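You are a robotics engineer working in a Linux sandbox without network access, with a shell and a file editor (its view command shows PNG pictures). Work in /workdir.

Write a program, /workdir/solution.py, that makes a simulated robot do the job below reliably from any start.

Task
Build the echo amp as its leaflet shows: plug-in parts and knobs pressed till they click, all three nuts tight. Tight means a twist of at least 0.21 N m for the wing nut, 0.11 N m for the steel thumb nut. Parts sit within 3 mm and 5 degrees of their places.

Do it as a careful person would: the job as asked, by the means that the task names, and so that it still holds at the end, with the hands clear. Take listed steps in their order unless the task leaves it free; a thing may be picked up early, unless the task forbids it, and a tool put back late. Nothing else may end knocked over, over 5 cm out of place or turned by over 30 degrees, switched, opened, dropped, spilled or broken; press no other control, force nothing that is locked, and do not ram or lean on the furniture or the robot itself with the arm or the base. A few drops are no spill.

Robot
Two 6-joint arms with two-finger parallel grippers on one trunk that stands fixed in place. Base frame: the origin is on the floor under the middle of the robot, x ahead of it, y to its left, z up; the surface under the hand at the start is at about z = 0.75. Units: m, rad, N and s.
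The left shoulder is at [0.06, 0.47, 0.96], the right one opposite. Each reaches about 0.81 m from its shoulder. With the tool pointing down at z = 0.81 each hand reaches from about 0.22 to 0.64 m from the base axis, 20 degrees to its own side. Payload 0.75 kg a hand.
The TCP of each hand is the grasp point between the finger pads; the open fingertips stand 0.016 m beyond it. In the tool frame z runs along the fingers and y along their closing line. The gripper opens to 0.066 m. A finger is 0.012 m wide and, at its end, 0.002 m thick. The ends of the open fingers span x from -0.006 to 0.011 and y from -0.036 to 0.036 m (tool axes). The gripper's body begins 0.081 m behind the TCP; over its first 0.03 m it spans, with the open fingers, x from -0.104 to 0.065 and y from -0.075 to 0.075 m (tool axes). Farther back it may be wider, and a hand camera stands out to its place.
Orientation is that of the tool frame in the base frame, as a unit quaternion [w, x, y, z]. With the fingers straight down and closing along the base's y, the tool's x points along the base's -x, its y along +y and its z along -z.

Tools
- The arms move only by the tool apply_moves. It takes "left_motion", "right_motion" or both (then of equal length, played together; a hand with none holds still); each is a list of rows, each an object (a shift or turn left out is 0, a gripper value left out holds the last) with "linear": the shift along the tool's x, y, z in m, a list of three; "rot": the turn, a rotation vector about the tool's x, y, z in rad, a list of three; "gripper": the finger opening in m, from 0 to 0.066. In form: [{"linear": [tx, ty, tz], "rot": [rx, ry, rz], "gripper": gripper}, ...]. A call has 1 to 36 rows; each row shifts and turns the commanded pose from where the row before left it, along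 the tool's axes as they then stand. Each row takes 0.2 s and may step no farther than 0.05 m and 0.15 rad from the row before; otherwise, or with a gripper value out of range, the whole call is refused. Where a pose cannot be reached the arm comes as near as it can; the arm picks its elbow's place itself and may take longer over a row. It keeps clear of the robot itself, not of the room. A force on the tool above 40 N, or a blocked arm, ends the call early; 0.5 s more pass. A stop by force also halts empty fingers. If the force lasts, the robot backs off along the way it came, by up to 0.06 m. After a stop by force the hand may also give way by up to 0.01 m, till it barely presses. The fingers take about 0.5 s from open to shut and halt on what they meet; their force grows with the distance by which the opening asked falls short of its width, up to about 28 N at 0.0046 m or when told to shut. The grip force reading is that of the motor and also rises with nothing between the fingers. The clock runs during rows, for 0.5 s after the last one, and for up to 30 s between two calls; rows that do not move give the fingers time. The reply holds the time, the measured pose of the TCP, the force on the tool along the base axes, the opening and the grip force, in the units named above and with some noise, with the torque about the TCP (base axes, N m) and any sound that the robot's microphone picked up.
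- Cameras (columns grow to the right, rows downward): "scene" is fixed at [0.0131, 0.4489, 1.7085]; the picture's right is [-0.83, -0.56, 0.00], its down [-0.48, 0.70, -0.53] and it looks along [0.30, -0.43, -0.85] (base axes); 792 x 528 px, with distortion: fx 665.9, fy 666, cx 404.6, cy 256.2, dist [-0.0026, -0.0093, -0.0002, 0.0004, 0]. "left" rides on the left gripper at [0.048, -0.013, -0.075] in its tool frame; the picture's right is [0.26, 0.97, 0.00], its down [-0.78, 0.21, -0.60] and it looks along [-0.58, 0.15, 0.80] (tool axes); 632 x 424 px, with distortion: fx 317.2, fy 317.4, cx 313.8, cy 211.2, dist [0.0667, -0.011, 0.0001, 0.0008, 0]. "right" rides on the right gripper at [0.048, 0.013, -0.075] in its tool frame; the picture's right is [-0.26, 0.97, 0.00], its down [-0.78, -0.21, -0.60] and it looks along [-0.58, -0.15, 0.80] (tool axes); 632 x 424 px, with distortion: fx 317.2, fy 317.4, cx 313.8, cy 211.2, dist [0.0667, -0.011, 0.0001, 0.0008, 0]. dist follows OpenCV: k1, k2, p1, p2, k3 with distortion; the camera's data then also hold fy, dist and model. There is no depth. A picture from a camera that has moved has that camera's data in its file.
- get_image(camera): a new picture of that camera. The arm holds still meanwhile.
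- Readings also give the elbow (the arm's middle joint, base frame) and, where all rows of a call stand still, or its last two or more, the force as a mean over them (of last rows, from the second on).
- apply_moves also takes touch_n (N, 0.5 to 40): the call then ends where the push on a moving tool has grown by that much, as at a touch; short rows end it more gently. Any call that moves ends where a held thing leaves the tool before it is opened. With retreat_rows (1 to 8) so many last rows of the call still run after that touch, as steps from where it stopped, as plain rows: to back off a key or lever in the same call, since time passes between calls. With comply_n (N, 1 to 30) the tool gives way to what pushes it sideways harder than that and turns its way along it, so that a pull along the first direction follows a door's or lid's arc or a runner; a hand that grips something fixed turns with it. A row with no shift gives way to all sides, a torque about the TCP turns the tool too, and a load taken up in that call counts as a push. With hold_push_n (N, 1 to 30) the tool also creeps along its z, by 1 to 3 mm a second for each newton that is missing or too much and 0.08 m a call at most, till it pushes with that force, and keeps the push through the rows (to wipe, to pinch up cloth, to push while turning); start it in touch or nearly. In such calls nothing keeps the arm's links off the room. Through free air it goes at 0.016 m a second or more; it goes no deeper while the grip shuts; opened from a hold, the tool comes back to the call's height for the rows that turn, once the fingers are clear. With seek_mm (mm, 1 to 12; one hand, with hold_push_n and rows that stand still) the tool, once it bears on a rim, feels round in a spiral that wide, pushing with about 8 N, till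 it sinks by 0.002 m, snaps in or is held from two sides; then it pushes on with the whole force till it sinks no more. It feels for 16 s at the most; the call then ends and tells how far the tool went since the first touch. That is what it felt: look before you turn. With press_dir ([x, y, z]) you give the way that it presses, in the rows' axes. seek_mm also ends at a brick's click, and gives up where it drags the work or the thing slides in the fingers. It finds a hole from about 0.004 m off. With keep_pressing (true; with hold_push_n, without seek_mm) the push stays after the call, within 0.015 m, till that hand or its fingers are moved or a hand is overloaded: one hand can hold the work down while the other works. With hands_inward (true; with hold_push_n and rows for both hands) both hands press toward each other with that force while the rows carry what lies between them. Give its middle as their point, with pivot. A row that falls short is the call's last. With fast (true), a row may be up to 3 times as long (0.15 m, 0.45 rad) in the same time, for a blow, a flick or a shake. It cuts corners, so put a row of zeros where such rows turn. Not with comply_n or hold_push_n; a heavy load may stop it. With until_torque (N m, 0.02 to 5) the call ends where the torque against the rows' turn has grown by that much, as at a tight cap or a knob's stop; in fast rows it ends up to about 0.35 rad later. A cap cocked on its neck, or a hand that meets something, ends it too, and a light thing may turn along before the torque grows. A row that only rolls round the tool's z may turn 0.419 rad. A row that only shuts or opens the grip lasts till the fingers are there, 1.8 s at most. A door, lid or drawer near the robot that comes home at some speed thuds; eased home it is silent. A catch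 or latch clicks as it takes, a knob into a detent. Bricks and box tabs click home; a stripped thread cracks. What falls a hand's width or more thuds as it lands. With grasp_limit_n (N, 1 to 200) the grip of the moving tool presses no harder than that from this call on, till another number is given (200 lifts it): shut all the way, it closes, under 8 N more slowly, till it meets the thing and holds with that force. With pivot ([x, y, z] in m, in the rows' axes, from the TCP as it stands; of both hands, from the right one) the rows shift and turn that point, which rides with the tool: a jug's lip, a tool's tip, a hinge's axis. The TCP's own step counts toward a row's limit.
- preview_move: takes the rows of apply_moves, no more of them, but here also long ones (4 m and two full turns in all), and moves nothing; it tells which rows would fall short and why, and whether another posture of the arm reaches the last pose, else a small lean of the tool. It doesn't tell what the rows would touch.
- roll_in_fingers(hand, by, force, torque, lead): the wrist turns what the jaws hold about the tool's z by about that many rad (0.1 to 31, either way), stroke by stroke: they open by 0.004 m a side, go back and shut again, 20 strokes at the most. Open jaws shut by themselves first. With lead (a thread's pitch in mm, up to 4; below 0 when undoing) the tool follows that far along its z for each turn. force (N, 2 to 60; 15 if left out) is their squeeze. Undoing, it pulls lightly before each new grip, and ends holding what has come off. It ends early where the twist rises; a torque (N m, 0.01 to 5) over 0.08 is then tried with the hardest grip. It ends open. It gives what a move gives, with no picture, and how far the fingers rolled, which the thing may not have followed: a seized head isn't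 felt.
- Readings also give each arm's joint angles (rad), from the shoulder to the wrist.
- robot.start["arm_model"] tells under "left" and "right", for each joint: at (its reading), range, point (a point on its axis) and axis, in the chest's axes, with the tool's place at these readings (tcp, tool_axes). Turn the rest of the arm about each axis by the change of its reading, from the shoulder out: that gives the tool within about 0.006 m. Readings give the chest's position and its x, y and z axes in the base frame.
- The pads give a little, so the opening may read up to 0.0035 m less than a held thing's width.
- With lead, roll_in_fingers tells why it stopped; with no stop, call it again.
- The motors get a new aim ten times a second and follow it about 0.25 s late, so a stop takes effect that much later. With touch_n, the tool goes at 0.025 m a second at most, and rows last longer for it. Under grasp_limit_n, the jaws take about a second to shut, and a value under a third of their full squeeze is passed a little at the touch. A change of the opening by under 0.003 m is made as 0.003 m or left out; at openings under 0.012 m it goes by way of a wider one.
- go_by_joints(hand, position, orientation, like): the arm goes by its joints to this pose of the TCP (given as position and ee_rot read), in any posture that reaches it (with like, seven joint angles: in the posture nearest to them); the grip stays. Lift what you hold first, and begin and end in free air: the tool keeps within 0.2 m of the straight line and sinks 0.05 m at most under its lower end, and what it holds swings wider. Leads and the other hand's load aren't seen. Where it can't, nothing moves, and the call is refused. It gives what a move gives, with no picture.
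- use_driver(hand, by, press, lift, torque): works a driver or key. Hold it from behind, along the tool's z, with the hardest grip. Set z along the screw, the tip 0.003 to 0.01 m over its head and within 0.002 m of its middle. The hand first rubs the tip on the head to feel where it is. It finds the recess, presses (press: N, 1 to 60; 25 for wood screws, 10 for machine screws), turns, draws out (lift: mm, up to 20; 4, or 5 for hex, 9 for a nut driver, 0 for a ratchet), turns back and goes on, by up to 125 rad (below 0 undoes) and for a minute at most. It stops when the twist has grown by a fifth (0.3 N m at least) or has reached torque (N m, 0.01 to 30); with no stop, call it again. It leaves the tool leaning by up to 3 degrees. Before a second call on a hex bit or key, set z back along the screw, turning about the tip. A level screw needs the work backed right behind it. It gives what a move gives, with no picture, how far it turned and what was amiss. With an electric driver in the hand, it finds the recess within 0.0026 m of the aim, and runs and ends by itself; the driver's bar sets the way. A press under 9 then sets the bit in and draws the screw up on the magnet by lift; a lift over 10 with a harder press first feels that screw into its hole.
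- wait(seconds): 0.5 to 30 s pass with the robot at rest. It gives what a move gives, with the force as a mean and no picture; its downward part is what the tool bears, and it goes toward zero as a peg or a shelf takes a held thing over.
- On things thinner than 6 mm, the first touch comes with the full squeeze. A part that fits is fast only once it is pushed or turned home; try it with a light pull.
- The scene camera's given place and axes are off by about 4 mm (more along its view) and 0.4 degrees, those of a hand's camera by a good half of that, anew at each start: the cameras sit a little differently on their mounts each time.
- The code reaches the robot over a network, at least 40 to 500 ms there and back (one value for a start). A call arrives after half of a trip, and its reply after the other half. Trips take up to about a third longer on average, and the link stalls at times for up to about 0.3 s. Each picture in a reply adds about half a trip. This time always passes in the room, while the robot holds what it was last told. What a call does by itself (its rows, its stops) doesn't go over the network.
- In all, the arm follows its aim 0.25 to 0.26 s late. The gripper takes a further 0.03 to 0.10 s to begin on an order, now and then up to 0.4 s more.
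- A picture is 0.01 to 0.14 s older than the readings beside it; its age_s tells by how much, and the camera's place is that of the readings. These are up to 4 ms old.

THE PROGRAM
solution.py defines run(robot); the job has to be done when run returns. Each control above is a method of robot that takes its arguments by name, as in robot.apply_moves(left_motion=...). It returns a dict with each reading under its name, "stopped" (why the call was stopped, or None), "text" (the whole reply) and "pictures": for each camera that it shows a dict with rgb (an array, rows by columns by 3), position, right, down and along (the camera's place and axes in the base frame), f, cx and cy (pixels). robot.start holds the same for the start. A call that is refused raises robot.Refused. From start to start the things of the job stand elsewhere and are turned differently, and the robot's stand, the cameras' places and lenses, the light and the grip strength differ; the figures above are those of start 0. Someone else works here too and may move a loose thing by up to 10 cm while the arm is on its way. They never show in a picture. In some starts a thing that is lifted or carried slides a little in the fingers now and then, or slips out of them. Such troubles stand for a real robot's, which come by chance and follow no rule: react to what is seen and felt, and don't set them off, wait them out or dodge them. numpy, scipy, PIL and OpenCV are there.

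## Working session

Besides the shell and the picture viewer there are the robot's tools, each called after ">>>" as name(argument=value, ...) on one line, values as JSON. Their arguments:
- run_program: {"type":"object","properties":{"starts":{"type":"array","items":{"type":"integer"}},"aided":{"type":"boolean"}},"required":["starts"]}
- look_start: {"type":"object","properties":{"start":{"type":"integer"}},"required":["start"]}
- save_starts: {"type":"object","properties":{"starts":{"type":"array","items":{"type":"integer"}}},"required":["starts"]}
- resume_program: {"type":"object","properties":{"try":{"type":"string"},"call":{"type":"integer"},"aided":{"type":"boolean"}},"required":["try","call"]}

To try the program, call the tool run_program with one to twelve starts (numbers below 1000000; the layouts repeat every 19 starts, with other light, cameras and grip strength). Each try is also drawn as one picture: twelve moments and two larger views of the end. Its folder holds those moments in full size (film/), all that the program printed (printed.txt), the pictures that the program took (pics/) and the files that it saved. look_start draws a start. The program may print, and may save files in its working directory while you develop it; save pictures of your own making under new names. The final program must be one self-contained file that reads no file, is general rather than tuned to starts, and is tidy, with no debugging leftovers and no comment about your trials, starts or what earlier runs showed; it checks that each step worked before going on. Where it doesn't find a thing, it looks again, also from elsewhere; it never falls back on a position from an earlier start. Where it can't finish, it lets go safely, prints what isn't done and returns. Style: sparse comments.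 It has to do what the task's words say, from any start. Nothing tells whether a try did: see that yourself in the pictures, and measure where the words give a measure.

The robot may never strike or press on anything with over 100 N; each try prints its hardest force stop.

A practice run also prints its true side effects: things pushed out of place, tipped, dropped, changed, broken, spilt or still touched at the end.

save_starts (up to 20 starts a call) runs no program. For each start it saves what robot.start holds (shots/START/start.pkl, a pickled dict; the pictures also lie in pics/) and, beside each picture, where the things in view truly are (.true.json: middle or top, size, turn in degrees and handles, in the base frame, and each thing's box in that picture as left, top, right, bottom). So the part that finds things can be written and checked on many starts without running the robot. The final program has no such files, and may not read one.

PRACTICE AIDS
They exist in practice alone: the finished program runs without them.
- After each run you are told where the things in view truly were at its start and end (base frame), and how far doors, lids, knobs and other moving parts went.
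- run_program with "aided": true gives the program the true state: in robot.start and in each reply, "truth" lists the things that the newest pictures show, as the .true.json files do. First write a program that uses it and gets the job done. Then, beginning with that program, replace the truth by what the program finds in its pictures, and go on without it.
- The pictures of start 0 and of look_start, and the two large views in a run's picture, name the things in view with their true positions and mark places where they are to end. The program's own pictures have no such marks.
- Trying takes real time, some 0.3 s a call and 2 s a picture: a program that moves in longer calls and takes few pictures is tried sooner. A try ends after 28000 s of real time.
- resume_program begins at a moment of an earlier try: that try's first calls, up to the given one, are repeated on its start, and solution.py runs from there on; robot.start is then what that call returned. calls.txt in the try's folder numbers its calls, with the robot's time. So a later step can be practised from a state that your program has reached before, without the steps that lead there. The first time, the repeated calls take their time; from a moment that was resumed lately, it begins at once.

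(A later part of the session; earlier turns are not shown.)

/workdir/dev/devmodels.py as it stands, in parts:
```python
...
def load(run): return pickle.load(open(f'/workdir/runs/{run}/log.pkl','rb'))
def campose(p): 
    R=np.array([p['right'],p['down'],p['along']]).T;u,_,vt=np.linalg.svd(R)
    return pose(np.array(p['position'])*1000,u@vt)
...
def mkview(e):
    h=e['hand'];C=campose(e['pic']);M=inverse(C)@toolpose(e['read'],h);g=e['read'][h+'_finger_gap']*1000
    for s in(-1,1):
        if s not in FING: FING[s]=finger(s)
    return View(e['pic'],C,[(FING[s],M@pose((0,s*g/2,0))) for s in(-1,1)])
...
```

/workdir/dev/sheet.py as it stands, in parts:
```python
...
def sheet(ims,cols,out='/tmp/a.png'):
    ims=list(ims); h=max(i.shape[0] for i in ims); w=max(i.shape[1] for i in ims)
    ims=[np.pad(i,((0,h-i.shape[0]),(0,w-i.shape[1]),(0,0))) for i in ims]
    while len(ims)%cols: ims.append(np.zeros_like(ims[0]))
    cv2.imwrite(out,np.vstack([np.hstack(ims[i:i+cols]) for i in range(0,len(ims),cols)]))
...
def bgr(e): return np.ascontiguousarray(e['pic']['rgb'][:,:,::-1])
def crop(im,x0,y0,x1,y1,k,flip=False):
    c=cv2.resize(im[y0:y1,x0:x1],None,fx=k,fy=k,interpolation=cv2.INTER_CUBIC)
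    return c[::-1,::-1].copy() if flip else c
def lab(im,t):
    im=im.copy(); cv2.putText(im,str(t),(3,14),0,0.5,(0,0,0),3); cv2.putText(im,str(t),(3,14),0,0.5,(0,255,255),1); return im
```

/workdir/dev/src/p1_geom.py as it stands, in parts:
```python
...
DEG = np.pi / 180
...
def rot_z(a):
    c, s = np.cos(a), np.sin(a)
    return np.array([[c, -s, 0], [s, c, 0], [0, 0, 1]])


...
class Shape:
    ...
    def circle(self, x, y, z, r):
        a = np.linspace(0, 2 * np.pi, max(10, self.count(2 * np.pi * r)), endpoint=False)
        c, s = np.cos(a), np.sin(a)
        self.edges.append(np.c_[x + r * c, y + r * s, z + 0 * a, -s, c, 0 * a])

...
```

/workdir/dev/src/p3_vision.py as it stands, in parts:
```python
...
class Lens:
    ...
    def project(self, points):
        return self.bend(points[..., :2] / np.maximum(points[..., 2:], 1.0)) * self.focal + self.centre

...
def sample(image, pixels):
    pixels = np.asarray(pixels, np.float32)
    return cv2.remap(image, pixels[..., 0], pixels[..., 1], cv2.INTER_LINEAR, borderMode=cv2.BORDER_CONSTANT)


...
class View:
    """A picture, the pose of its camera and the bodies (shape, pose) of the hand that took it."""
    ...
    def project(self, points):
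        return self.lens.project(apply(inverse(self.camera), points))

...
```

```bash
cd /workdir; cat dev/devmodels.py; cat dev/par.json; cat dev/kin.py; cat dev/sheet.py
```

```text
import numpy as np,json,os
exec(open('/workdir/dev/src/p1_geom.py').read())
PAR={};INIT={}
if os.path.exists('/workdir/dev/par.json'): PAR=json.load(open('/workdir/dev/par.json'))
USED=[]
def V(n,v):
    if n not in USED: USED.append(n)
    INIT[n]=v
    return PAR.setdefault(n,v)
BENCH=(215,202,172,0);BLACK=(45,44,44,0);WHITE=(235,230,222,0);STEEL=(175,175,172,1);PLATE=(150,155,160,1);BRASS=(190,140,45,0)
GREEN=(50,125,70,0);BLUE=(60,110,210,0);RED=(205,60,52,0);NAVY=(52,66,125,0);BROWN=(185,125,60,0);POT=(55,125,92,0);ORANGE=(250,160,60,0);YELLOW=(225,200,50,0);COPPER=(190,95,35,0);HOLE=(120,115,100,1);SLATE=(70,70,74,0);SILVER=(190,190,182,1)
def chassis():
    s=Shape(3.0);f=V('c_floor',2.0)
    s.box(0,0,V('c_w',207),V('c_d',139),f-.4,f,PLATE)
    s.frame(0,0,V('c_rw',200),V('c_rd',132),V('c_rt',2.5),f,V('c_rh',7.5),PLATE)
    s.step=1.5
    for i,j in itertools.product((-1,0,1),(-1,1)):
        x,y=V('c_sx',34.7)+i*V('c_sdx',53.4),V('c_sy',30.3)+j*V('c_sdy',22.2)
        s.drum(x,y,V('c_sr',3.3),f,V('c_sh',12),WHITE)
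        if i and j<0: s.drum(x,y,V('c_pr',1.5),V('c_sh',12),V('c_ph',16.5),WHITE,rims=())
    for i in(-1,0,1):
        s.box(i*V('c_bx',71),V('c_by',-46.2),V('c_bw',7.5),V('c_bd',24),f,V('c_bh',24.5),WHITE)
        if i:
            s.drum(i*V('c_bx',71),V('c_bpy',-39.8),V('c_pr',1.5),V('c_bh',24.5),V('c_bph',29),WHITE,rims=())
            s.drum(i*V('c_hx',89),V('c_hy',-16.5),V('c_hr',3.6),f,V('c_hh',54),BRASS)
            s.drum(i*V('c_hx',89),V('c_hy',-16.5),V('c_tr',2.5),V('c_hh',54),V('c_th',68),STEEL,rims=())
    x,y=V('c_px',-62),V('c_py',31.5)
    s.drum(x,y,V('c_por',7.5),f,V('c_poh',20),BLACK,rims=(0,))
    s.drum(x,y,4.5,20,26,BLACK,rims=(),sides=False)
    s.drum(x,y,V('c_br',2.5),26,V('c_boh',43),STEEL,rims=())
    return s.done()
def main():
    s=Shape(2.0);t=V('m_t',1.6);h=V('m_h',6.6);w=V('m_wall',2.0)
    s.box(0,0,V('m_w',116),V('m_d',56),0,t,GREEN)
    for i in(-1,1): s.drum(i*V('m_hx',53.4),V('m_hy',-22),V('m_hr',2.2),t,t+.02,HOLE,rims=(1,),sides=False)
    for n,y in(('1',13.3),('2',-10)): s.drum(V('m_cx',-40.3),V('m_cy'+n,y),V('m_cr',10.6),t,h,BLACK,bore=V('m_cb',8.6))
    for n,x,y,a,b,c in[('sink',1.4,17.7,44,18,BLACK),('relay',40,14,20,23,BLACK),('blue',-11.8,-9,11.6,30.4,BLUE),('red',14,-9,11.6,30.4,RED),('fuse',38.8,-9,23.6,9.5,WHITE)]:
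        s.frame(V('m_x'+n,x),V('m_y'+n,y),V('m_a'+n,a),V('m_b'+n,b),w,t,h,c)
    return s.done()
def hood():
    s=Shape(4.0);h=V('h_h',56)
    s.box(0,0,V('h_w',205),V('h_d',137),0,h,NAVY)
    s.step=1.5
    for i in(-1.5,-.5,.5,1.5): s.drum(i*V('h_kx',38),V('h_ky',-46),V('h_kr',4.5),h,h+.02,(12,12,14,0),rims=(1,),sides=False)
    for i in(-1,1):
        s.drum(i*V('h_sx',89),V('h_sy',-16.5),V('h_sr',3.6),h,h+.02,(12,12,14,0),rims=(1,),sides=False)
        s.drum(i*V('h_gx',41),V('h_gy',6),V('h_gr',5),h,V('h_gh',76),STEEL,rims=(0,))
    s.box(0,V('h_gy',6),80,9,80,89,STEEL,False)
    s.step=4
    for i in range(15): s.box((i-7)*V('h_vx',9),V('h_vy',40),V('h_vw',2.5),V('h_vd',32),h,h+.02,(40,42,48,0))
    return s.done()
def tone():
    s=Shape(2.0);t=V('t_t',1.6)
    s.box(0,0,V('t_w',152),V('t_d',26),0,t,BROWN)
    for i in(-1,1): s.drum(i*V('t_hx',71),V('t_hy',6.4),V('t_hr',2.2),t,t+.02,HOLE,rims=(1,),sides=False)
    for i in(-1.5,-.5,.5,1.5):
        s.box(i*V('t_kx',38),V('t_ky',0),V('t_pw',12),V('t_pd',12),t,V('t_ph',9),POT)
        s.drum(i*V('t_kx',38),V('t_ky',0),V('t_sr',3),V('t_ph',9),V('t_sh',44),STEEL)
    s.box(V('t_cx',0),V('t_cy',10),V('t_cw',14),V('t_cd',4.5),t,V('t_ch',6.5),WHITE)
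    return s.done()
def finger(side):
    s=Shape(1.5);u=side*1.0
    def ring(z,x0,x1,u0,u1): return [(x,u*y,z) for x in(x0,x1) for y in(u0,u1)]
    a=ring(16,V('f_x0',-1),V('f_x1',6),0,V('f_t',1.0));b=ring(-28,V('f_x2',-18.5),V('f_x3',20),V('f_in',2),V('f_out',19))
    s.wedge(a+b,BLACK)
    for i in range(4): s.line(a[i],b[i])
    s.line(a[0],a[2]);s.line(a[2],a[3])
    s.wedge(ring(-28,-18.5,21,2,19)+ring(-40,-25,29,2,26),BLACK)
    s.box(2,u*15,54,25,-80,-40,BLACK,False)
    return s.done()
exec(open('/workdir/dev/src/p3_vision.py').read())
import pickle
def load(run): return pickle.load(open(f'/workdir/runs/{run}/log.pkl','rb'))
def campose(p): 
    R=np.array([p['right'],p['down'],p['along']]).T;u,_,vt=np.linalg.svd(R)
    return pose(np.array(p['position'])*1000,u@vt)
def toolpose(r,h):
    q=r[h+'_ee_rot'];return pose(np.array(r[h+'_position'])*1000,Rotation.from_quat([*q[1:],q[0]]).as_matrix())
FING={}
def mkview(e):
    h=e['hand'];C=campose(e['pic']);M=inverse(C)@toolpose(e['read'],h);g=e['read'][h+'_finger_gap']*1000
    for s in(-1,1):
        if s not in FING: FING[s]=finger(s)
    return View(e['pic'],C,[(FING[s],M@pose((0,s*g/2,0))) for s in(-1,1)])
def draw(v,items,k=2,box=None,dots=True):
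    im=cv2.resize(np.clip(v.image,0,255).astype(np.uint8)[:,:,::-1],None,fx=k,fy=k,interpolation=cv2.INTER_CUBIC).copy();al=[]
    for shape,T,*o in items:
        l,t,sure=v.edges(shape,T,o[0] if o else [],3000)
        if not len(l): continue
        px=v.project(apply(T,l));al.append(px)
        for p,s in zip(px,sure): cv2.circle(im,tuple(((p+.5)*k-.5).round().astype(int)),1 if k>3 else 0,(0,255,0) if s.any() else(255,0,255),-1)
    if box is None and al:
        a=np.vstack(al);box=np.r_[np.maximum(a.min(0)-12,0),a.max(0)+12].astype(int)
    if box is not None: im=im[int(box[1]*k):int(box[3]*k),int(box[0]*k):int(box[2]*k)]
    return im[::-1,::-1].copy()
def refine(make,obs,iters=3,sig=1.0,fixed=()):
    """obs: list of [view,T,cov]; joint fit of the parameters used by make()"""
    for it in range(iters):
        USED.clear();counts=[];oc=Shape.count
        def rec(self,l): c=oc(self,l);counts.append(c);return c
        Shape.count=rec;s0=make();names=[n for n in USED if n not in fixed];alts=[]
        for n in names:
            q=iter(counts);Shape.count=lambda self,l:next(q);PAR[n]+=.05;alts.append(make());PAR[n]-=.05
        Shape.count=oc
        H=np.eye(len(names))/sig**2;g=np.array([(INIT[n]-PAR[n]) for n in names])/sig**2*.3;rs=[]
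        for o in obs:
            v,T,cov=o[:3];f=v.track(s0,T,cov,o[3] if len(o)>3 else ());o[1]=T=f.T
            if f.count<25: continue
            keep,tg,nr,w,m=f.debug;eye=apply(inverse(T),v.camera[:3,3])
            P0=apply(T,s0.outline(eye)[0][keep]);u0=v.project(P0);r=((tg-u0)*nr).sum(1)
            A=np.stack([((v.project(apply(T,a.outline(eye)[0][keep]))-u0)*nr).sum(1)/.05 for a in alts],1)
            B=np.einsum('nc,ncj->nj',nr,v.jacobian(P0,T[:3,3]))
            BB=np.linalg.inv(B.T@(B*w[:,None])+np.linalg.inv(cov));AB=A.T@(B*w[:,None])
            H+=A.T@(A*w[:,None])-AB@BB@AB.T;g+=A.T@(w*r)-AB@BB@(B.T@(w*r));rs.append((f.share,r[m].std()))
        d=np.linalg.solve(H,g)
        for n,x in zip(names,d): PAR[n]+=float(x)
        print('n',len(rs),'share,rms',np.mean(rs,0).round(3),'max step',np.abs(d).max().round(2))
    sd=np.sqrt(np.diag(np.linalg.inv(H)))
    print(' '.join(f'{n}={PAR[n]:.2f}'+('?' if x>.3 else '') for n,x in zip(names,sd)))
    json.dump(PAR,open('/workdir/dev/par.json','w'))
def cap():
    s=Shape(1.2);s.drum(0,0,V('k_r',8),0,26,NAVY);s.drum(0,0,V('k_tr',7),26,26.02,SILVER,rims=(1,),sides=False);return s.done()
def relay():
    s=Shape(1.2);s.box(0,0,V('r_w',15.5),V('r_d',19),0,V('r_h',17),ORANGE);return s.done()
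def tnut():
    s=Shape(1.2);s.drum(0,0,V('n_r',7),0,V('n_h',10),STEEL,bore=V('n_b',2.8));return s.done()
def disc():
    s=Shape(1.5);s.drum(0,0,V('d_r',23),0,V('d_t',1.5),STEEL,rims=(1,),sides=False);s.drum(0,0,V('d_hr',7.5),V('d_t',1.5),V('d_h',9),STEEL,bore=V('d_b',3.2));return s.done()
def wing():
    s=Shape(1.2);s.drum(0,0,V('w_r',6.5),0,V('w_h',9),STEEL,bore=V('w_b',3.2))
    for i in(-1,1): s.box(i*V('w_x',11),0,V('w_l',10),V('w_t',2.4),V('w_z0',3),V('w_z1',13),STEEL)
    return s.done()
def knob():
    s=Shape(1.2);s.drum(0,0,V('o_r',9.5),0,V('o_h1',14),BLACK);s.drum(0,0,8.6,14,15.9,BLACK,rims=(),sides=False);s.drum(0,0,V('o_tr',7.3),15.9,16,SILVER,rims=(1,),sides=False);return s.done()
def ring():
    s=Shape(2.0);r=V('g_r',28);b=V('g_b',9.5)
    s.drum(0,0,r,V('g_z0',7),V('g_z1',19),YELLOW,bore=0)
    s.drum(0,0,r-.3,3,V('g_z0',7),COPPER,rims=());s.drum(0,0,r-.3,V('g_z1',19),23,COPPER,rims=())
    s.drum(0,0,r-3,0,26,COPPER,rims=(),sides=False)
    return s.done()
def module(c=RED,chip=SILVER):
    s=Shape(1.2);s.box(0,0,7,26,0,V('u_f',8),BLACK);s.box(0,0,V('u_t',1.6),V('u_w',24),V('u_f',8),31,c);s.box(0,0,V('u_ct',5),V('u_cw',12),V('u_c0',15),V('u_c1',26),chip);return s.done()
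def rack():
    s=Shape(3);s.box(0,0,V('a_w',44),V('a_l',140),0,V('a_h',4),SLATE)
    for i in(-1,0,1): s.frame(0,i*45,V('a_fw',36),V('a_fl',16),V('a_ft',3),V('a_h',4),V('a_fh',8),SLATE)
    return s.done()
{"c_floor": 2, "c_w": 207.11426633636947, "c_d": 138.53386135522115, "c_rw": 199.99379621300866, "c_rd": 131.98505586368586, "c_rt": 2.4285453409923874, "c_rh": 8.139442787147043, "c_sx": 34.06527614454141, "c_sdx": 53.0479685960982, "c_sy": 30.10250264246491, "c_sdy": 22.031184188376024, "c_sr": 3.9590100930959338, "c_sh": 12.144054298403526, "c_pr": 1.842726467482112, "c_ph": 16.471267382070664, "c_bx": 71.03897303761988, "c_by": -46.070527635195084, "c_bw": 7.87256154600858, "c_bd": 23.876845459291506, "c_bh": 24.979141433647968, "c_bpy": -39.93820801315061, "c_bph": 29.00012915191668, "c_hx": 88.1144251828693, "c_hy": -15.996578213287119, "c_hr": 3.803986929538962, "c_hh": 54.66204932577735, "c_tr": 2.4381819022644295, "c_th": 68.11083607212262, "c_px": -62.06288365753706, "c_py": 30.1651181556724, "c_por": 8.080469617685916, "c_poh": 20.061509244400796, "c_br": 2.826520786598564, "c_boh": 43.11054359959513, "f_x0": -3.404103644103877, "f_x1": 6.307397673772043, "f_t": -0.37696419020752825, "f_x2": -16.667556190828282, "f_x3": 20.136183097484377, "f_in": 2.2084301566008944, "f_out": 16.65384216246843, "m_t": 1.6, "m_h": 6.4, "m_wall": 1.9730390662348296, "m_w": 116, "m_d": 55.726754072352534, "m_hx": 53.12076341326294, "m_hy": -21.97461691847614, "m_hr": 2.0173226578641517, "m_cx": -40.12374639135352, "m_cy1": 13.376641916863978, "m_cr": 10.604815443332011, "m_cb": 8.192690809287312, "m_cy2": -10.650516676794357, "m_xsink": 1.8624718654081698, "m_ysink": 18.215044935700337, "m_asink": 44.21270810447899, "m_bsink": 18.422913971051585, "m_xrelay": 40.56775314864209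, "m_yrelay": 14.22474915366956, "m_arelay": 20.509081557850852, "m_brelay": 23.319644881827276, "m_xblue": -11.99741360409445, "m_yblue": -9.660833535643041, "m_ablue": 11.64786219295248, "m_bblue": 30.596614631680545, "m_xred": 14.08847510949865, "m_yred": -9.652015216943024, "m_ared": 11.644914933691373, "m_bred": 30.594500578626658, "m_xfuse": 39.10964350112868, "m_yfuse": -9.631352190327094, "m_afuse": 23.591289945180275, "m_bfuse": 9.733314358905695, "h_vy": 45.70650763796338, "h_h": 53.38554872813009, "h_w": 205, "h_d": 137.23602078131287, "h_kx": 37.95872136794169, "h_ky": -45.98343449382512, "h_kr": 4.699626102978236, "h_sx": 87.91616765164908, "h_sy": -16.049782309857658, "h_sr": 3.553188837791627, "h_gx": 41.806594545937415, "h_gy": 6.284249365831609, "h_gr": 4.601000677497339, "h_gh": 76.08153543703624, "h_vx": 9.846503560830685, "h_vw": 2.5690524529145047, "h_vd": 31.863783178727566, "t_t": 1.6, "t_w": 152, "t_d": 25.906096908539006, "t_hx": 71.102139604747, "t_hy": 5.945947416935044, "t_hr": 2.2892378798855537, "t_kx": 38.1329740810411, "t_ky": -0.12572549342410874, "t_pw": 13.599444092926277, "t_pd": 13.503260050240963, "t_ph": 11.37994330151763, "t_sr": 2.9633828148287, "t_sh": 44.95141543935198, "t_cx": -0.09704859420631083, "t_cy": 9.407830223858019, "t_cw": 13.86328370360962, "t_cd": 4.888866453136057, "t_ch": 7.580074806055199}import numpy as np, time
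from scipy.spatial.transform import Rotation as Ro
np.set_printoptions(precision=4,suppress=True,linewidth=160)
def q2R(q): return Ro.from_quat([q[1],q[2],q[3],q[0]]).as_matrix()
def R2q(R):
    q=Ro.from_matrix(R).as_quat(); return [q[3],q[0],q[1],q[2]]
def rv(v): return Ro.from_rotvec(v).as_matrix()
def lg(R): return Ro.from_matrix(R).as_rotvec()
Rx=lambda a: rv([np.radians(a),0,0]); Ry=lambda a: rv([0,np.radians(a),0]); Rz=lambda a: rv([0,0,np.radians(a)])
DOWN=np.array([[-1,0,0],[0,1,0],[0,0,-1.]])
class Dev:
    def __init__(s,robot):
        s.robot=robot; s.r=robot.start; s.log=[]
        s.cmd={h:s.pose(h) for h in('left','right')}
    def pose(s,h): return np.array(s.r[h+'_position']), q2R(s.r[h+'_ee_rot'])
    def go(s,h,p,R,g=None,step=0.03,quiet=True,**kw):
        p0,R0=s.pose(h)
        w=lg(R0.T@R); d=np.array(p)-p0
        n=int(max(1,np.ceil(np.linalg.norm(d)/step),np.ceil(np.linalg.norm(w)/0.14)))
        rows=[];Rc=R0
        for i in range(n):
            row={'linear':list(Rc.T@d/n),'rot':list(w/n)}
            if g is not None: row['gripper']=g
            rows.append(row); Rc=Rc@rv(w/n)
        r=s.r=s.robot.apply_moves(**{h+'_motion':rows},**kw)
        p1,R1=s.pose(h)
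        if not quiet or r['stopped'] or np.linalg.norm(p1-p)>0.012:
            print(h,'err',np.round((p1-p)*1000,1),np.round(np.degrees(lg(R1@R.T)),2),r['stopped'],r['time'],r[h+'_contact_force'])
        return r
    def pic(s,h,tag=''):
        r=s.robot.get_image(camera=h)
        s.log.append(dict(tag=tag,hand=h,pic=r['pictures'][h],read={k:v for k,v in s.r.items() if k!='pictures'}))
        return r['pictures'][h]
    def save(s):
        import pickle; pickle.dump(s.log,open('log.pkl','wb'))
CAM={'left':(np.array([0.048,-0.013,-0.075]),np.array([-0.58,0.15,0.80])),'right':(np.array([0.048,0.013,-0.075]),np.array([-0.58,-0.15,0.80]))}
def viewpose(h,target,dist,R,up=0.25):
    c,a=CAM[h]
    dn=np.array([-0.78,0.21 if h=='left' else -0.21,-0.6])
    a=a-up*dn; a=a/np.linalg.norm(a)
    return np.array(target)-R@(c+a*dist)
SH={'left':np.array([0.06,0.47,0.96]),'right':np.array([0.06,-0.47,0.96])}
SG={'left':np.array([-1,1,1,-1,1,-1.]),'right':np.ones(6)}
UP=np.array([0.05955,0,0.3]);FORE=0.3;TOOL=0.1997
LO=np.array([-3.05,-1.81,0.035,-3.05,-1.83,-3.05]);HI=np.array([3.05,1.22,3.1,3.05,2.199,3.05])
def rz(a): c,s=np.cos(a),np.sin(a); return np.array([[c,-s,0],[s,c,0],[0,0,1.]])
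def ry(a): c,s=np.cos(a),np.sin(a); return np.array([[c,0,s],[0,1.,0],[-s,0,c]])
def qof(h,r): return np.array(r[h+'_joint angles'])[[0,1,3,4,5,6]]*SG[h]
def fk(h,q):
    R1=rz(q[0]);R2=R1@ry(q[1]);R3=R2@ry(q[2]);R=R3@rz(q[3])@ry(q[4])@rz(q[5])
    return SH[h]+R2@UP+R3[:,2]*FORE+R[:,2]*TOOL,R
def ik(h,p,R):
    w=np.array(p)-R[:,2]*TOOL-SH[h]; q0=np.arctan2(w[1],w[0]); r=np.hypot(w[0],w[1]); D=np.linalg.norm(w); L=np.linalg.norm(UP)
    if D>=L+FORE-0.003: return None
    b=np.arctan2(UP[0],UP[2]); e=np.arccos((D*D-L*L-FORE**2)/(2*L*FORE))
    q1=np.arctan2(r,w[2])-np.arctan2(FORE*np.sin(e),L+FORE*np.cos(e))-b; q2=e+b
    M=(rz(q0)@ry(q1+q2)).T@R
    q=np.array([q0,q1,q2,np.arctan2(M[1,2],M[0,2]),np.arccos(M[2,2]),np.arctan2(M[2,1],-M[2,0])])
    return q if (q>LO).all() and (q<HI).all() else None
def goc(s,h,p,R,g=None,step=0.03,**kw):
    p0,R0=s.cmd[h]
    w=lg(R0.T@R); d=np.array(p)-p0
    n=int(max(1,np.ceil(np.linalg.norm(d)/step),np.ceil(np.linalg.norm(w)/0.14)))
    rows=[];Rc=R0
    for i in range(n):
        row={'linear':list(Rc.T@d/n),'rot':list(w/n)}
        if g is not None: row['gripper']=g
        rows.append(row); Rc=Rc@rv(w/n)
    r=s.r=s.robot.apply_moves(**{h+'_motion':rows},**kw)
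    p1,R1=s.pose(h); s.cmd[h]=(np.array(p,float),R) if not r['stopped'] else (p1,R1)
    if r['stopped'] or np.linalg.norm(p1-p)>0.02:
        print(h,'err',np.round((p1-p)*1000,1),np.round(np.degrees(lg(R1@R.T)),2),r['stopped'],r['time'],r[h+'_contact_force'],r['text'][:200] if not r['stopped'] else '')
    return r
Dev.go=goc
_pic=Dev.pic
def pic2(s,h,tag=''):
    p=_pic(s,h,tag); s.log[-1]['cmd']=dict(s.cmd); return p
Dev.pic=pic2
import cv2,numpy as np,pickle,sys
def sheet(ims,cols,out='/tmp/a.png'):
    ims=list(ims); h=max(i.shape[0] for i in ims); w=max(i.shape[1] for i in ims)
    ims=[np.pad(i,((0,h-i.shape[0]),(0,w-i.shape[1]),(0,0))) for i in ims]
    while len(ims)%cols: ims.append(np.zeros_like(ims[0]))
    cv2.imwrite(out,np.vstack([np.hstack(ims[i:i+cols]) for i in range(0,len(ims),cols)]))
def load(run): return pickle.load(open(f'/workdir/runs/{run}/log.pkl','rb'))
def bgr(e): return np.ascontiguousarray(e['pic']['rgb'][:,:,::-1])
def crop(im,x0,y0,x1,y1,k,flip=False):
    c=cv2.resize(im[y0:y1,x0:x1],None,fx=k,fy=k,interpolation=cv2.INTER_CUBIC)
    return c[::-1,::-1].copy() if flip else c
def lab(im,t):
    im=im.copy(); cv2.putText(im,str(t),(3,14),0,0.5,(0,0,0),3); cv2.putText(im,str(t),(3,14),0,0.5,(0,255,255),1); return im
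```

View /workdir/start0/pics/000_scene.png

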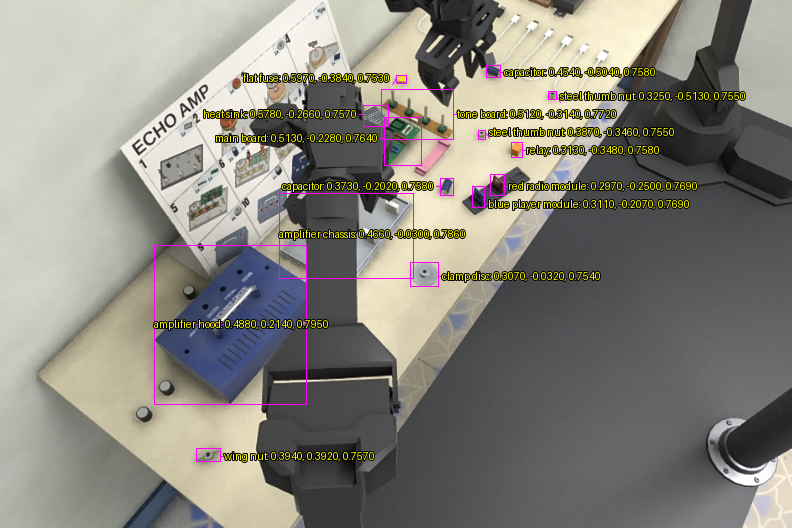

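```bash
cd /workdir; ls shots/0 shots/0/pics; python3 -c "
import pickle
s=pickle.load(open('shots/0/start.pkl','rb'))
print([k for k in s]); print(s['arm_model']['right']); print({k:(v if k!='rgb' else v.shape) for k,v in s['pictures']['scene'].items()})
print(s['text'][:1500])
"; head -c 1500 shots/0/pics/000_scene.true.json
```

```text
shots/0:
pics
start.pkl

shots/0/pics:
000_left.json
000_left.png
000_left.true.json
000_right.json
000_right.png
000_right.true.json
000_scene.json
000_scene.png
000_scene.true.json
['stopped', 'text', 'time', 'left_position', 'left_ee_rot', 'left_contact_force', 'left_torque', 'left_finger_gap', 'left_gripper_force', 'left_joint angles', 'left_elbow', 'right_position', 'right_ee_rot', 'right_contact_force', 'right_torque', 'right_finger_gap', 'right_gripper_force', 'right_joint angles', 'right_elbow', 'chest position', 'chest axes', 'pictures', 'arm_model']
{'at': [0.72588, 0.19356, 0.0, 1.47829, 0.00035, 1.48685, 0.72169], 'range': [[-3.05433, 3.05433], [-1.81514, 1.22173], [0.0, 0.0], [0.03491, 3.10669], [-3.05433, 3.05433], [-1.8326, 2.19911], [-3.05433, 3.05433]], 'point': [[0.06, -0.47, -0.048], [0.06, -0.47, 0.0], [0.06, -0.47, 0.0], [0.1468, -0.3929, 0.283], [0.2957, -0.2608, 0.2628], [0.3701, -0.1948, 0.2527], [0.3687, -0.1959, 0.148]], 'axis': [[0.0, 0.0, 1.0], [-0.6638, 0.7479, 0.0], [0.0, 0.0, 0.0], [-0.6638, 0.7479, 0.0], [0.7441, 0.6604, -0.1008], [-0.6638, 0.7479, 0.0004], [-0.013, -0.011, -0.9999]], 'slides': [False, False, False, False, False, False, False], 'tcp': [0.3676, -0.197, 0.053], 'tool_axes': [[-0.9999, -0.0034, 0.0123], [-0.0035, 0.9999, -0.011], [-0.0122, -0.011, -0.9999]]}
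{'position': array([0.0131, 0.4489, 1.7085]), 'right': array([-0.8257, -0.5641,  0.    ]), 'down': array([-0.4796,  0.702 , -0.5265]), 'along': array([ 0.297 , -0.4348, -0.8501]), 'f': 665.9, 'cx': 404.6, 'cy': 256.2, 'fy': 666.0, 'dist': array([-0.0026, -0.0093, -0.0002,  0.0004,  0.    ]), 'model': 'radial', 'age_s': 0.11, 'rgb': (528, 792, 3)}
time: 0.0
left_position: [0.3378, 0.1021, 1.0367]
left_ee_rot: [-0.005, 0.002, 1.0, 0.007]
left_contact_force: [0.0, 0.4, 0.0]
left_torque: [-0.01, -0.03, 0.02]
left_finger_gap: 0.066
left_gripper_force: 0.1
left_joint angles: [0.923, 0.374, 0.0, 1.133, 0.0, 1.651, 0.92]
left_elbow: [0.16, 0.338, 1.2171]
right_position: [0.3674, -0.197, 1.013]
right_ee_rot: [-0.006, -0.002, 1.0, -0.005]
right_contact_force: [-0.1, -0.2, 0.3]
right_torque: [-0.02, 0.0, 0.04]
right_finger_gap: 0.066
right_gripper_force: 0.0
right_joint angles: [0.726, 0.194, 0.0, 1.478, 0.0, 1.487, 0.721]
right_elbow: [0.1472, -0.3929, 1.2429]
chest position: [-0.0001, -0.0001, 0.96]
chest axes: [[1.0, -0.0002, 0.0], [0.0002, 1.0, 0.0], [0.0, 0.0, 1.0]]
{"time_s": 0.0, "things": [{"name": "amplifier chassis", "centre": [0.466, -0.03, 0.786], "size": [0.207, 0.139, 0.072], "yaw": -88.0, "tilt": 0, "foot_top_z": [0.75, 0.822], "box": [279, 193, 413, 278]}, {"name": "ring transformer", "centre": [0.346, 0.15, 0.763], "size": [0.056, 0.056, 0.026], "yaw": -51.0, "tilt": 0, "foot_top_z": [0.75, 0.776]}, {"name": "clamp disc", "centre": [0.307, -0.032, 0.754], "size": [0.046, 0.046, 0.009], "yaw": -39.0, "tilt": 0, "foot_top_z": [0.75, 0.759], "box": [410, 262, 438, 286]}, {"name": "main board", "centre": [0.513, -0.228, 0.764], "size": [0.116, 0.056, 0.007], "yaw": -90.0, "tilt": 0, "foot_top_z": [0.761, 0.768], "box": [384, 117, 421, 165]}, {"name": "tone board", "centre":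 [0.512, -0.314, 0.772], "size": [0.152, 0.026, 0.045], "yaw": 0.0, "tilt": 0, "foot_top_z": [0.75, 0.795], "box": [381, 89, 453, 139]}, {"name": "amplifier hood", "centre": [0.488, 0.214, 0.795], "size": [0.205, 0.137, 0.091], "yaw": 89.0, "tilt": 0, "foot_top_z": [0.75, 0.841], "handles": [[0.482, 0.214, 0.834]], "box": [154, 245, 306, 404]}, {"name": "wing nut", "centre": [0.394, 0.392, 0.757], "size": [0.032, 0.013, 0.013], "yaw": -120.0, "tilt": 0, "foot_top_z": [0.75, 0.763], "box": [196, 448, 220, 461]}, {"name": "capacitor", "centre": [0.454, -0.504, 0.758], "size": [0.016, 0.016, 0.026], "yaw": 93.0, "tilt": 90, "foot_top_z": [0.75, 0.766], "box": [486, 65, 500, 77]}, {"name": "capacitor", "centre": [0.373, -0.202, 0.758], "size": [0.016, 0.016, 0.026]
```

```bash
cd /workdir; cat > dev/top.py <<'EOF'
import sys,json,pickle,glob
sys.path.insert(0,'/workdir/dev')
from devmodels import *
from sheet import *
def truth(n):
    return json.load(open(f'/workdir/shots/{n}/pics/000_scene.true.json'))['things']
def top(n,k=0.55):
    s=pickle.load(open(f'/workdir/shots/{n}/start.pkl','rb'))
    p=s['pictures']['scene'];v=View(p,campose(p))
    ys=np.arange(640,-700,-1/k);xs=np.arange(800,200,-1/k)
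    P=np.stack([*np.meshgrid(xs,ys,indexing='ij'),np.full((len(xs),len(ys)),752)],-1)
    im=sample(v.image,v.project(P)).astype(np.uint8)[:,:,::-1].copy()
    f=lambda x,y:(int((640-y)*k),int((800-x)*k))
    for t in truth(n):
        c=np.array(t['centre'])*1000;w,d,h=np.array(t['size'])*1000;R=rot_z(t['yaw']*DEG)
        pts=np.array([f(*(c+R@[i*w/2,j*d/2,0])[:2]) for i,j in((-1,-1),(1,-1),(1,1),(-1,1))])
        cv2.polylines(im,[pts],True,(0,0,255) if 'chassis' in t['name'] else (255,0,255),1)
    for y in(470,-470): cv2.circle(im,f(60,y),int(585*k),(0,160,0),1)
    return lab(im,n)
if __name__=='__main__': sheet([top(int(n)) for n in sys.argv[1:]],2)
EOF
python3 dev/top.py 0 1 2 3 4 5 6 7; cp /tmp/a.png /tmp/b.png;  python3 dev/top.py 8 9 10 11 12 13 14 15; cp /tmp/a.png /tmp/c.png; python3 dev/top.py 16 17 18
```

```text
(no output)
```

View /tmp/b.png

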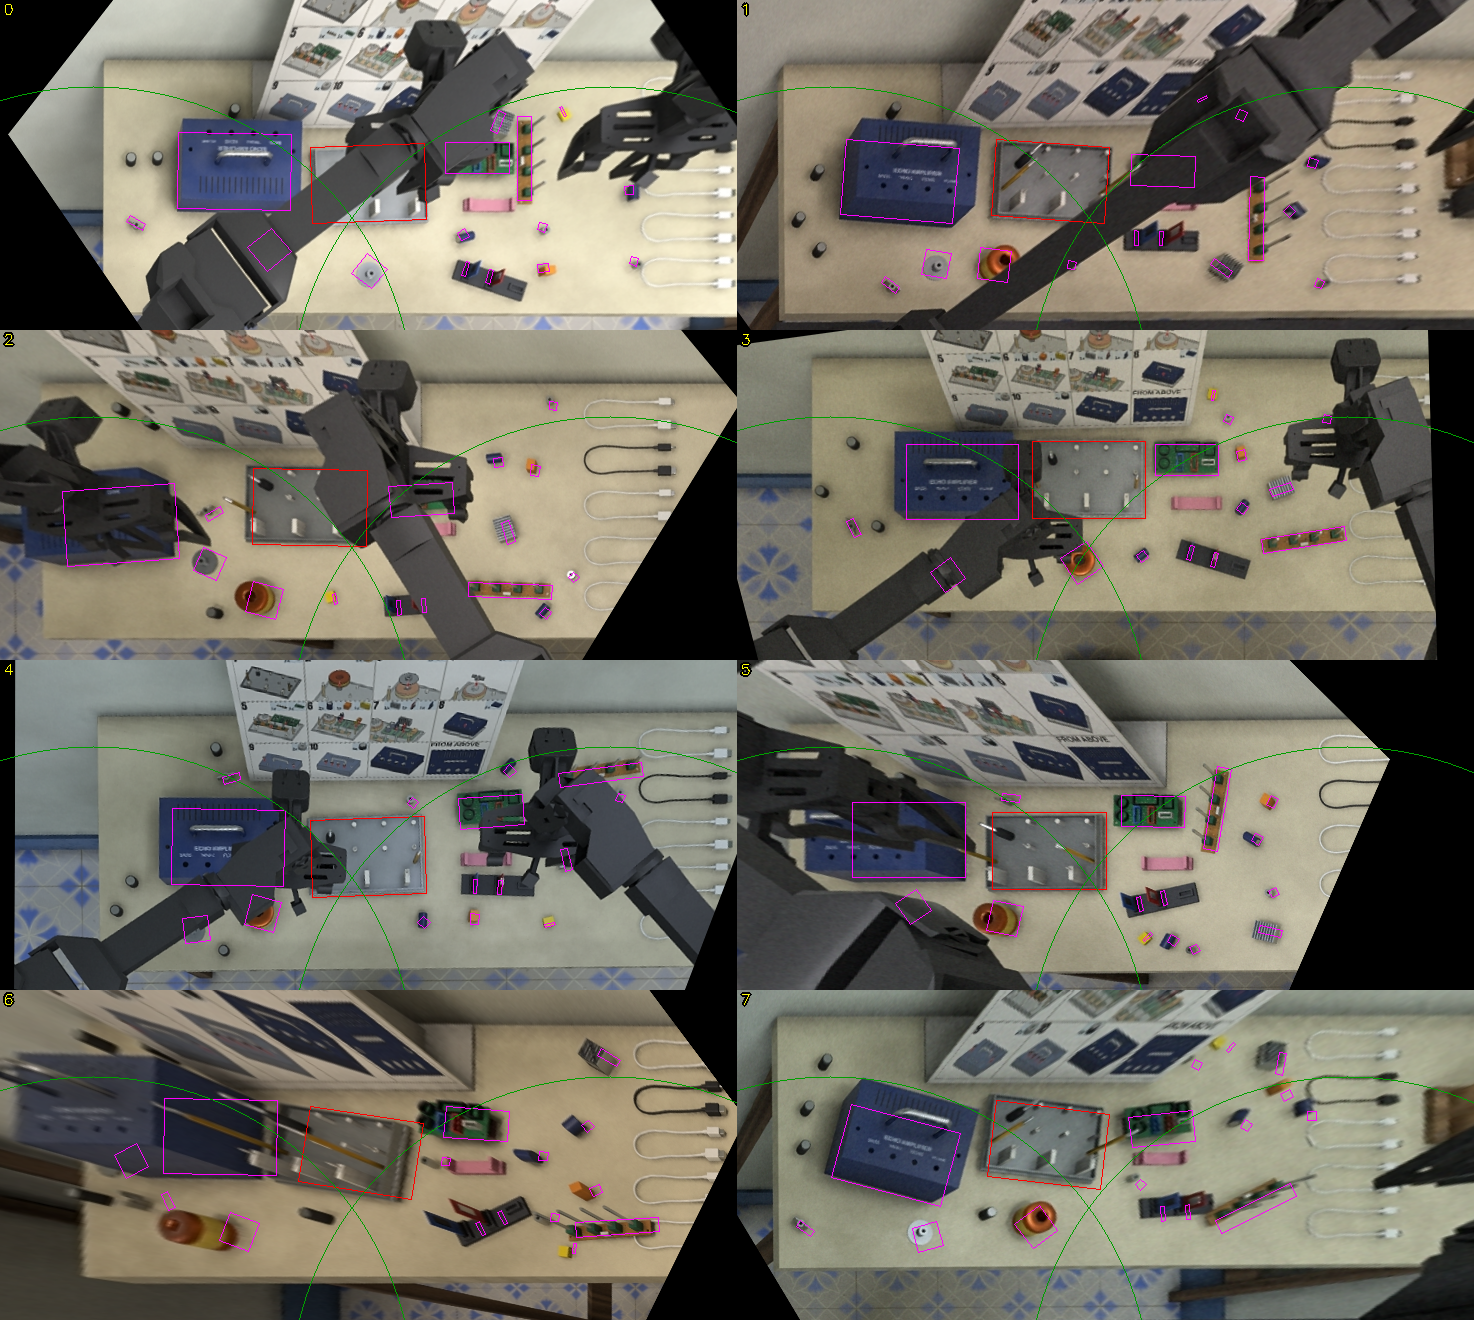

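View /tmp/c.png

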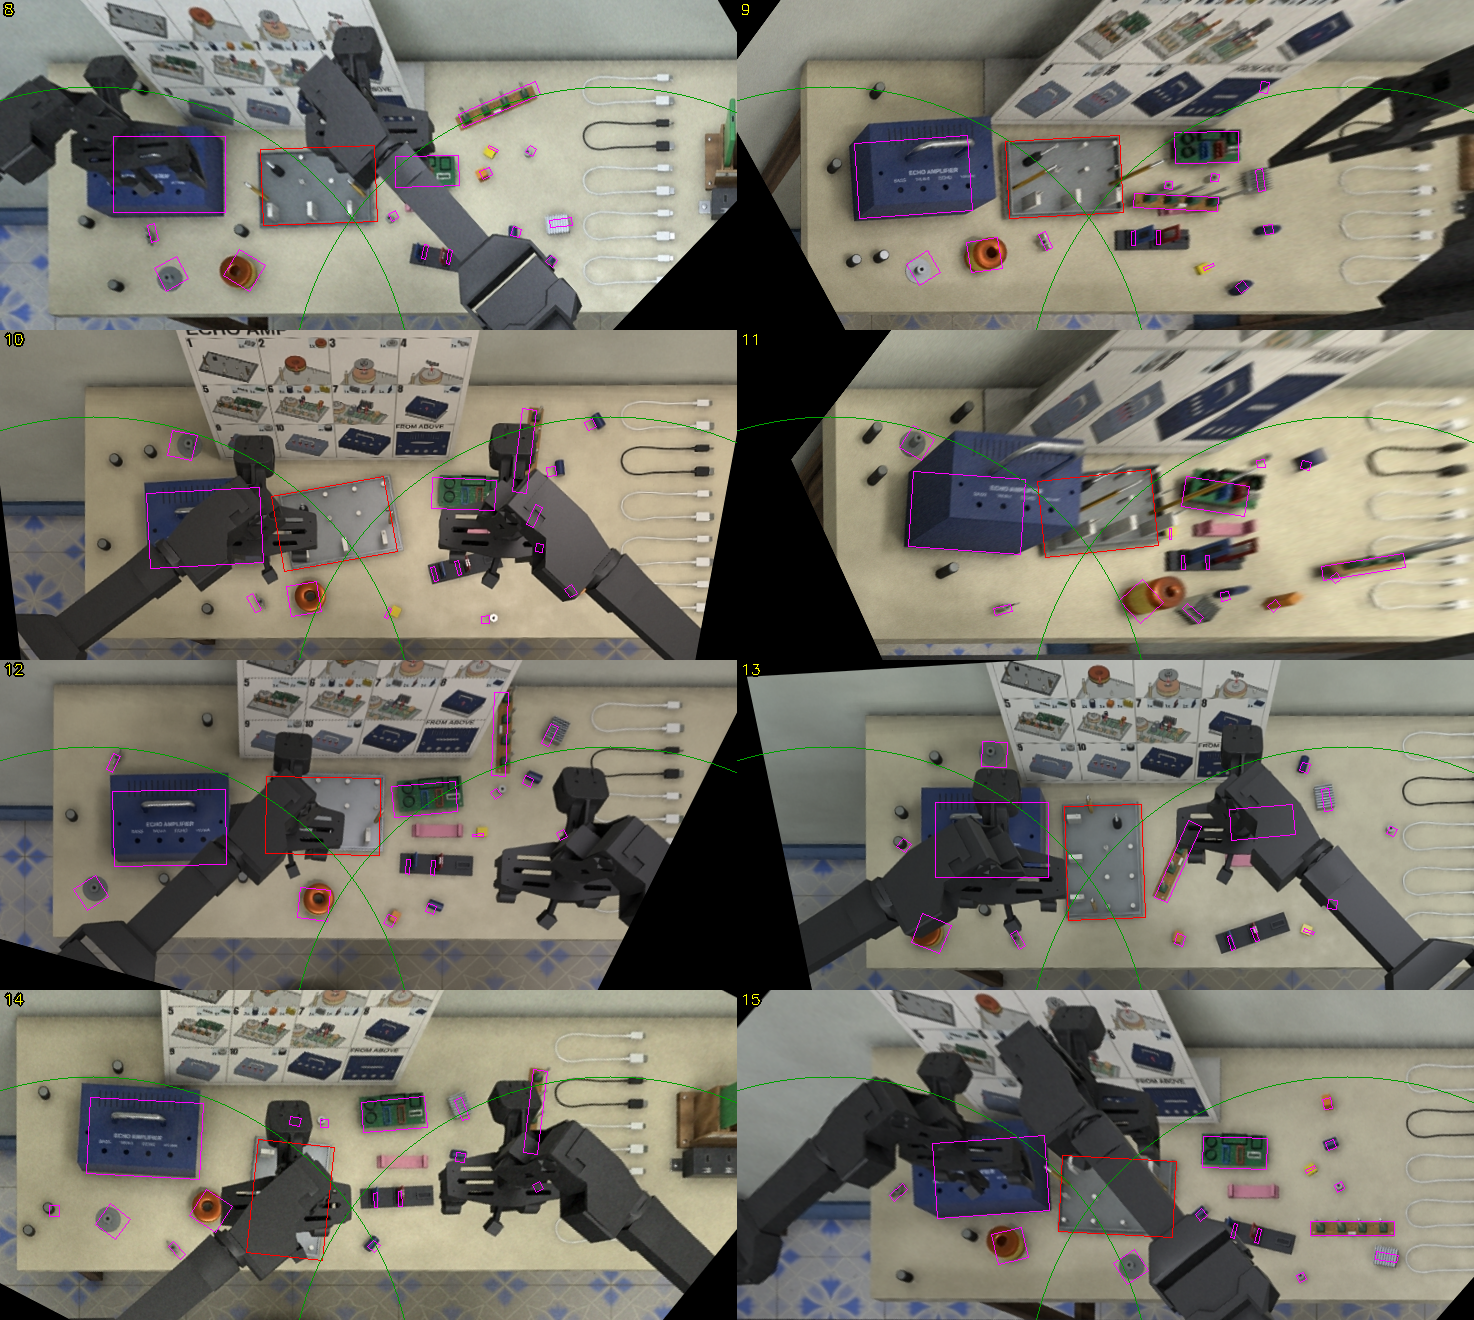

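View /tmp/a.png

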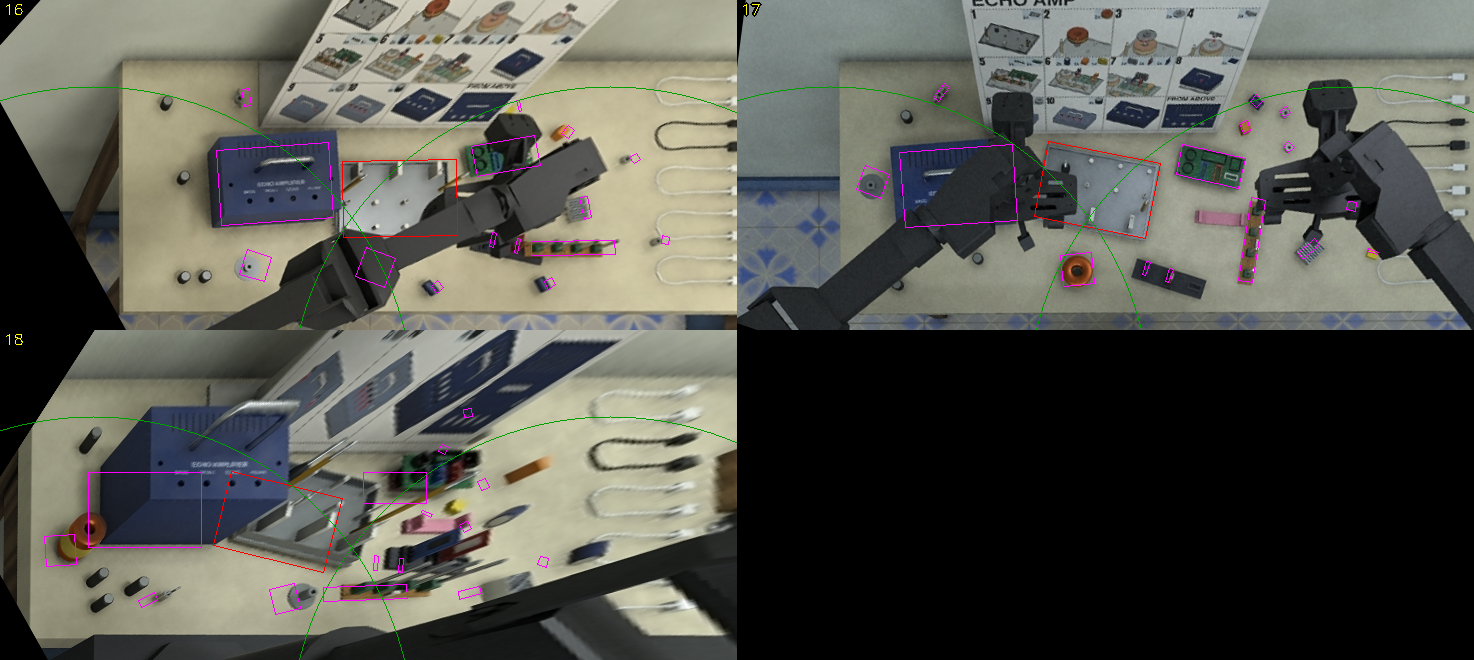

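```bash
cd /workdir; cat > /tmp/v.py <<'EOF'
import sys;sys.path.insert(0,'/workdir/dev')
from devmodels import *
from sheet import *
L=load('003_start0')
print([(i,e['tag'],e['hand']) for i,e in enumerate(L)])
sheet([lab(crop(bgr(e),166,150,466,400,1,True),f"{i} {e['tag']}") for i,e in enumerate(L) if i>=3],5)
EOF
python3 /tmp/v.py
```

```text
[(0, 'main', 'right'), (1, 'main', 'right'), (2, 'main', 'right'), (3, 'main', 'right'), (4, 'tone', 'right'), (5, 'sink', 'right'), (6, 'fuse', 'right'), (7, 'cap', 'right'), (8, 'cap', 'right'), (9, 'nut', 'right'), (10, 'relay', 'right'), (11, 'mods', 'right'), (12, 'mods', 'right'), (13, 'mods', 'right'), (14, 'chassis', 'right'), (15, 'chassis', 'right'), (16, 'chassis', 'left'), (17, 'disc', 'left'), (18, 'ring', 'left'), (19, 'hood', 'left'), (20, 'wing', 'left'), (21, 'wing', 'left'), (22, 'knob', 'left')]
```

View /tmp/a.png

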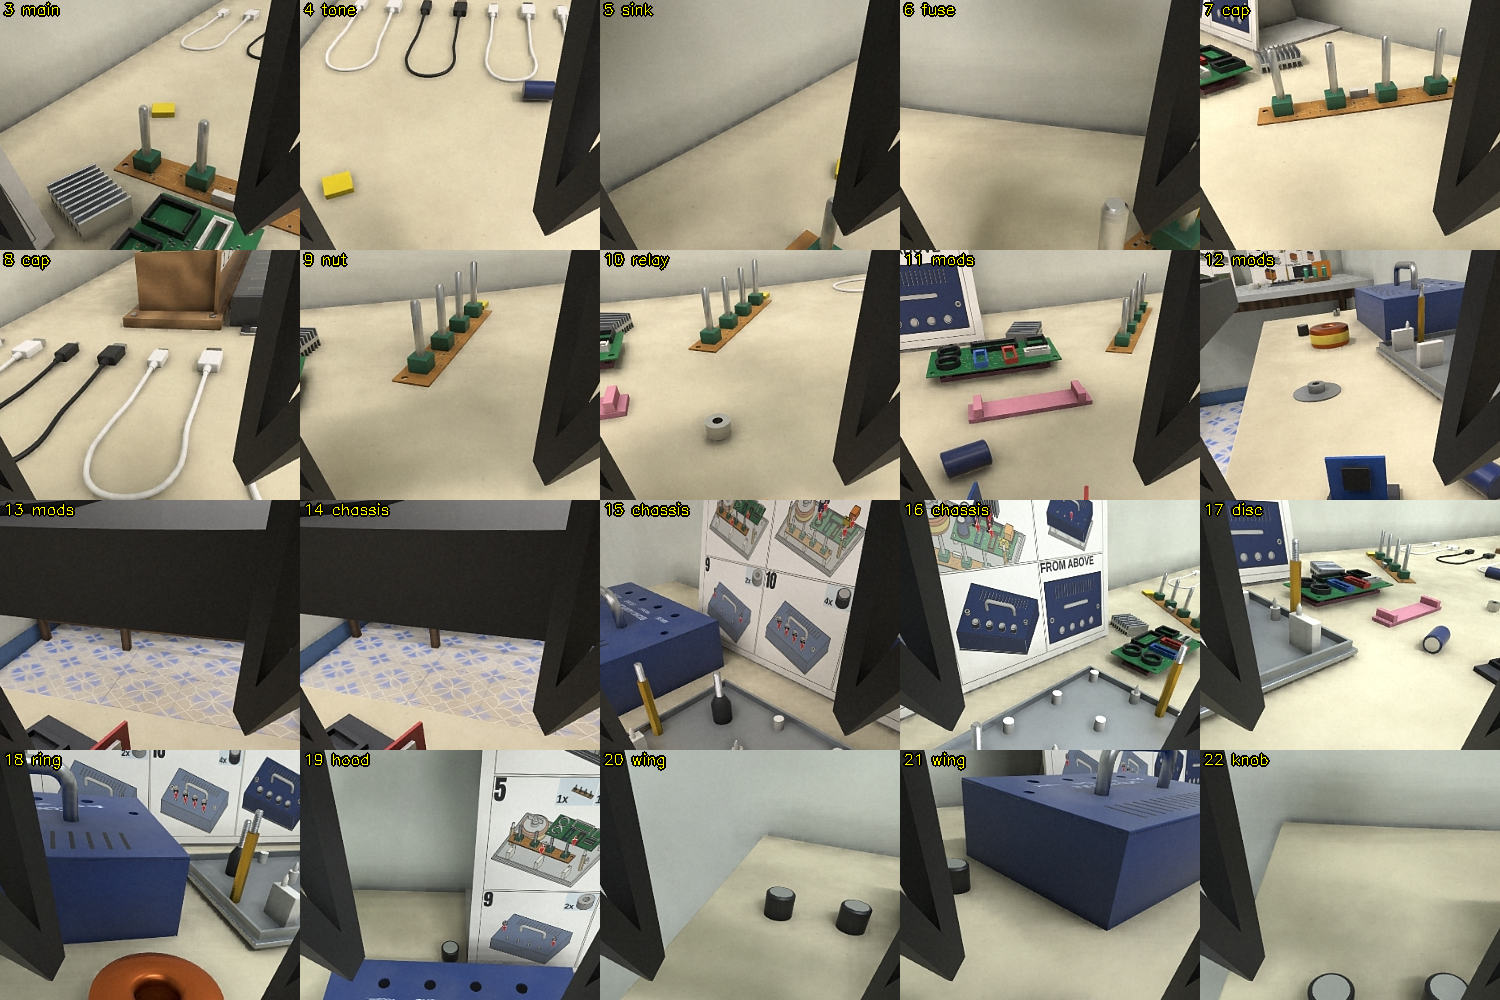

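```bash
cd /workdir; cat > /tmp/v.py <<'EOF'
import sys;sys.path.insert(0,'/workdir/dev')
from devmodels import *
from sheet import *
L=load('003_start0')
W={4:(512,-314,770),5:(578,-266,757),6:(597,-384,753),7:(373,-202,758),8:(454,-504,758),9:(387,-346,755),10:(313,-348,758),11:(304,-228,765),12:(304,-228,765),17:(307,-32,754),18:(346,150,763),20:(394,392,757),21:(394,392,757),22:(514,354,758),0:(513,-228,764)}
ims=[]
for i,p in W.items():
    e=L[i];v=mkview(e);u=v.project(np.array(p,float)).astype(int);r=75 if i in(11,12,18,4,0) else 50
    x0=np.clip(u[0]-r,0,632-2*r);y0=np.clip(u[1]-r,0,424-2*r)
    ims.append(lab(crop(bgr(e),x0,y0,x0+2*r,y0+2*r,150/r,True),f"{i} {e['tag']}"))
sheet(ims,5)
EOF
python3 /tmp/v.py
```

```text
(no output)
```

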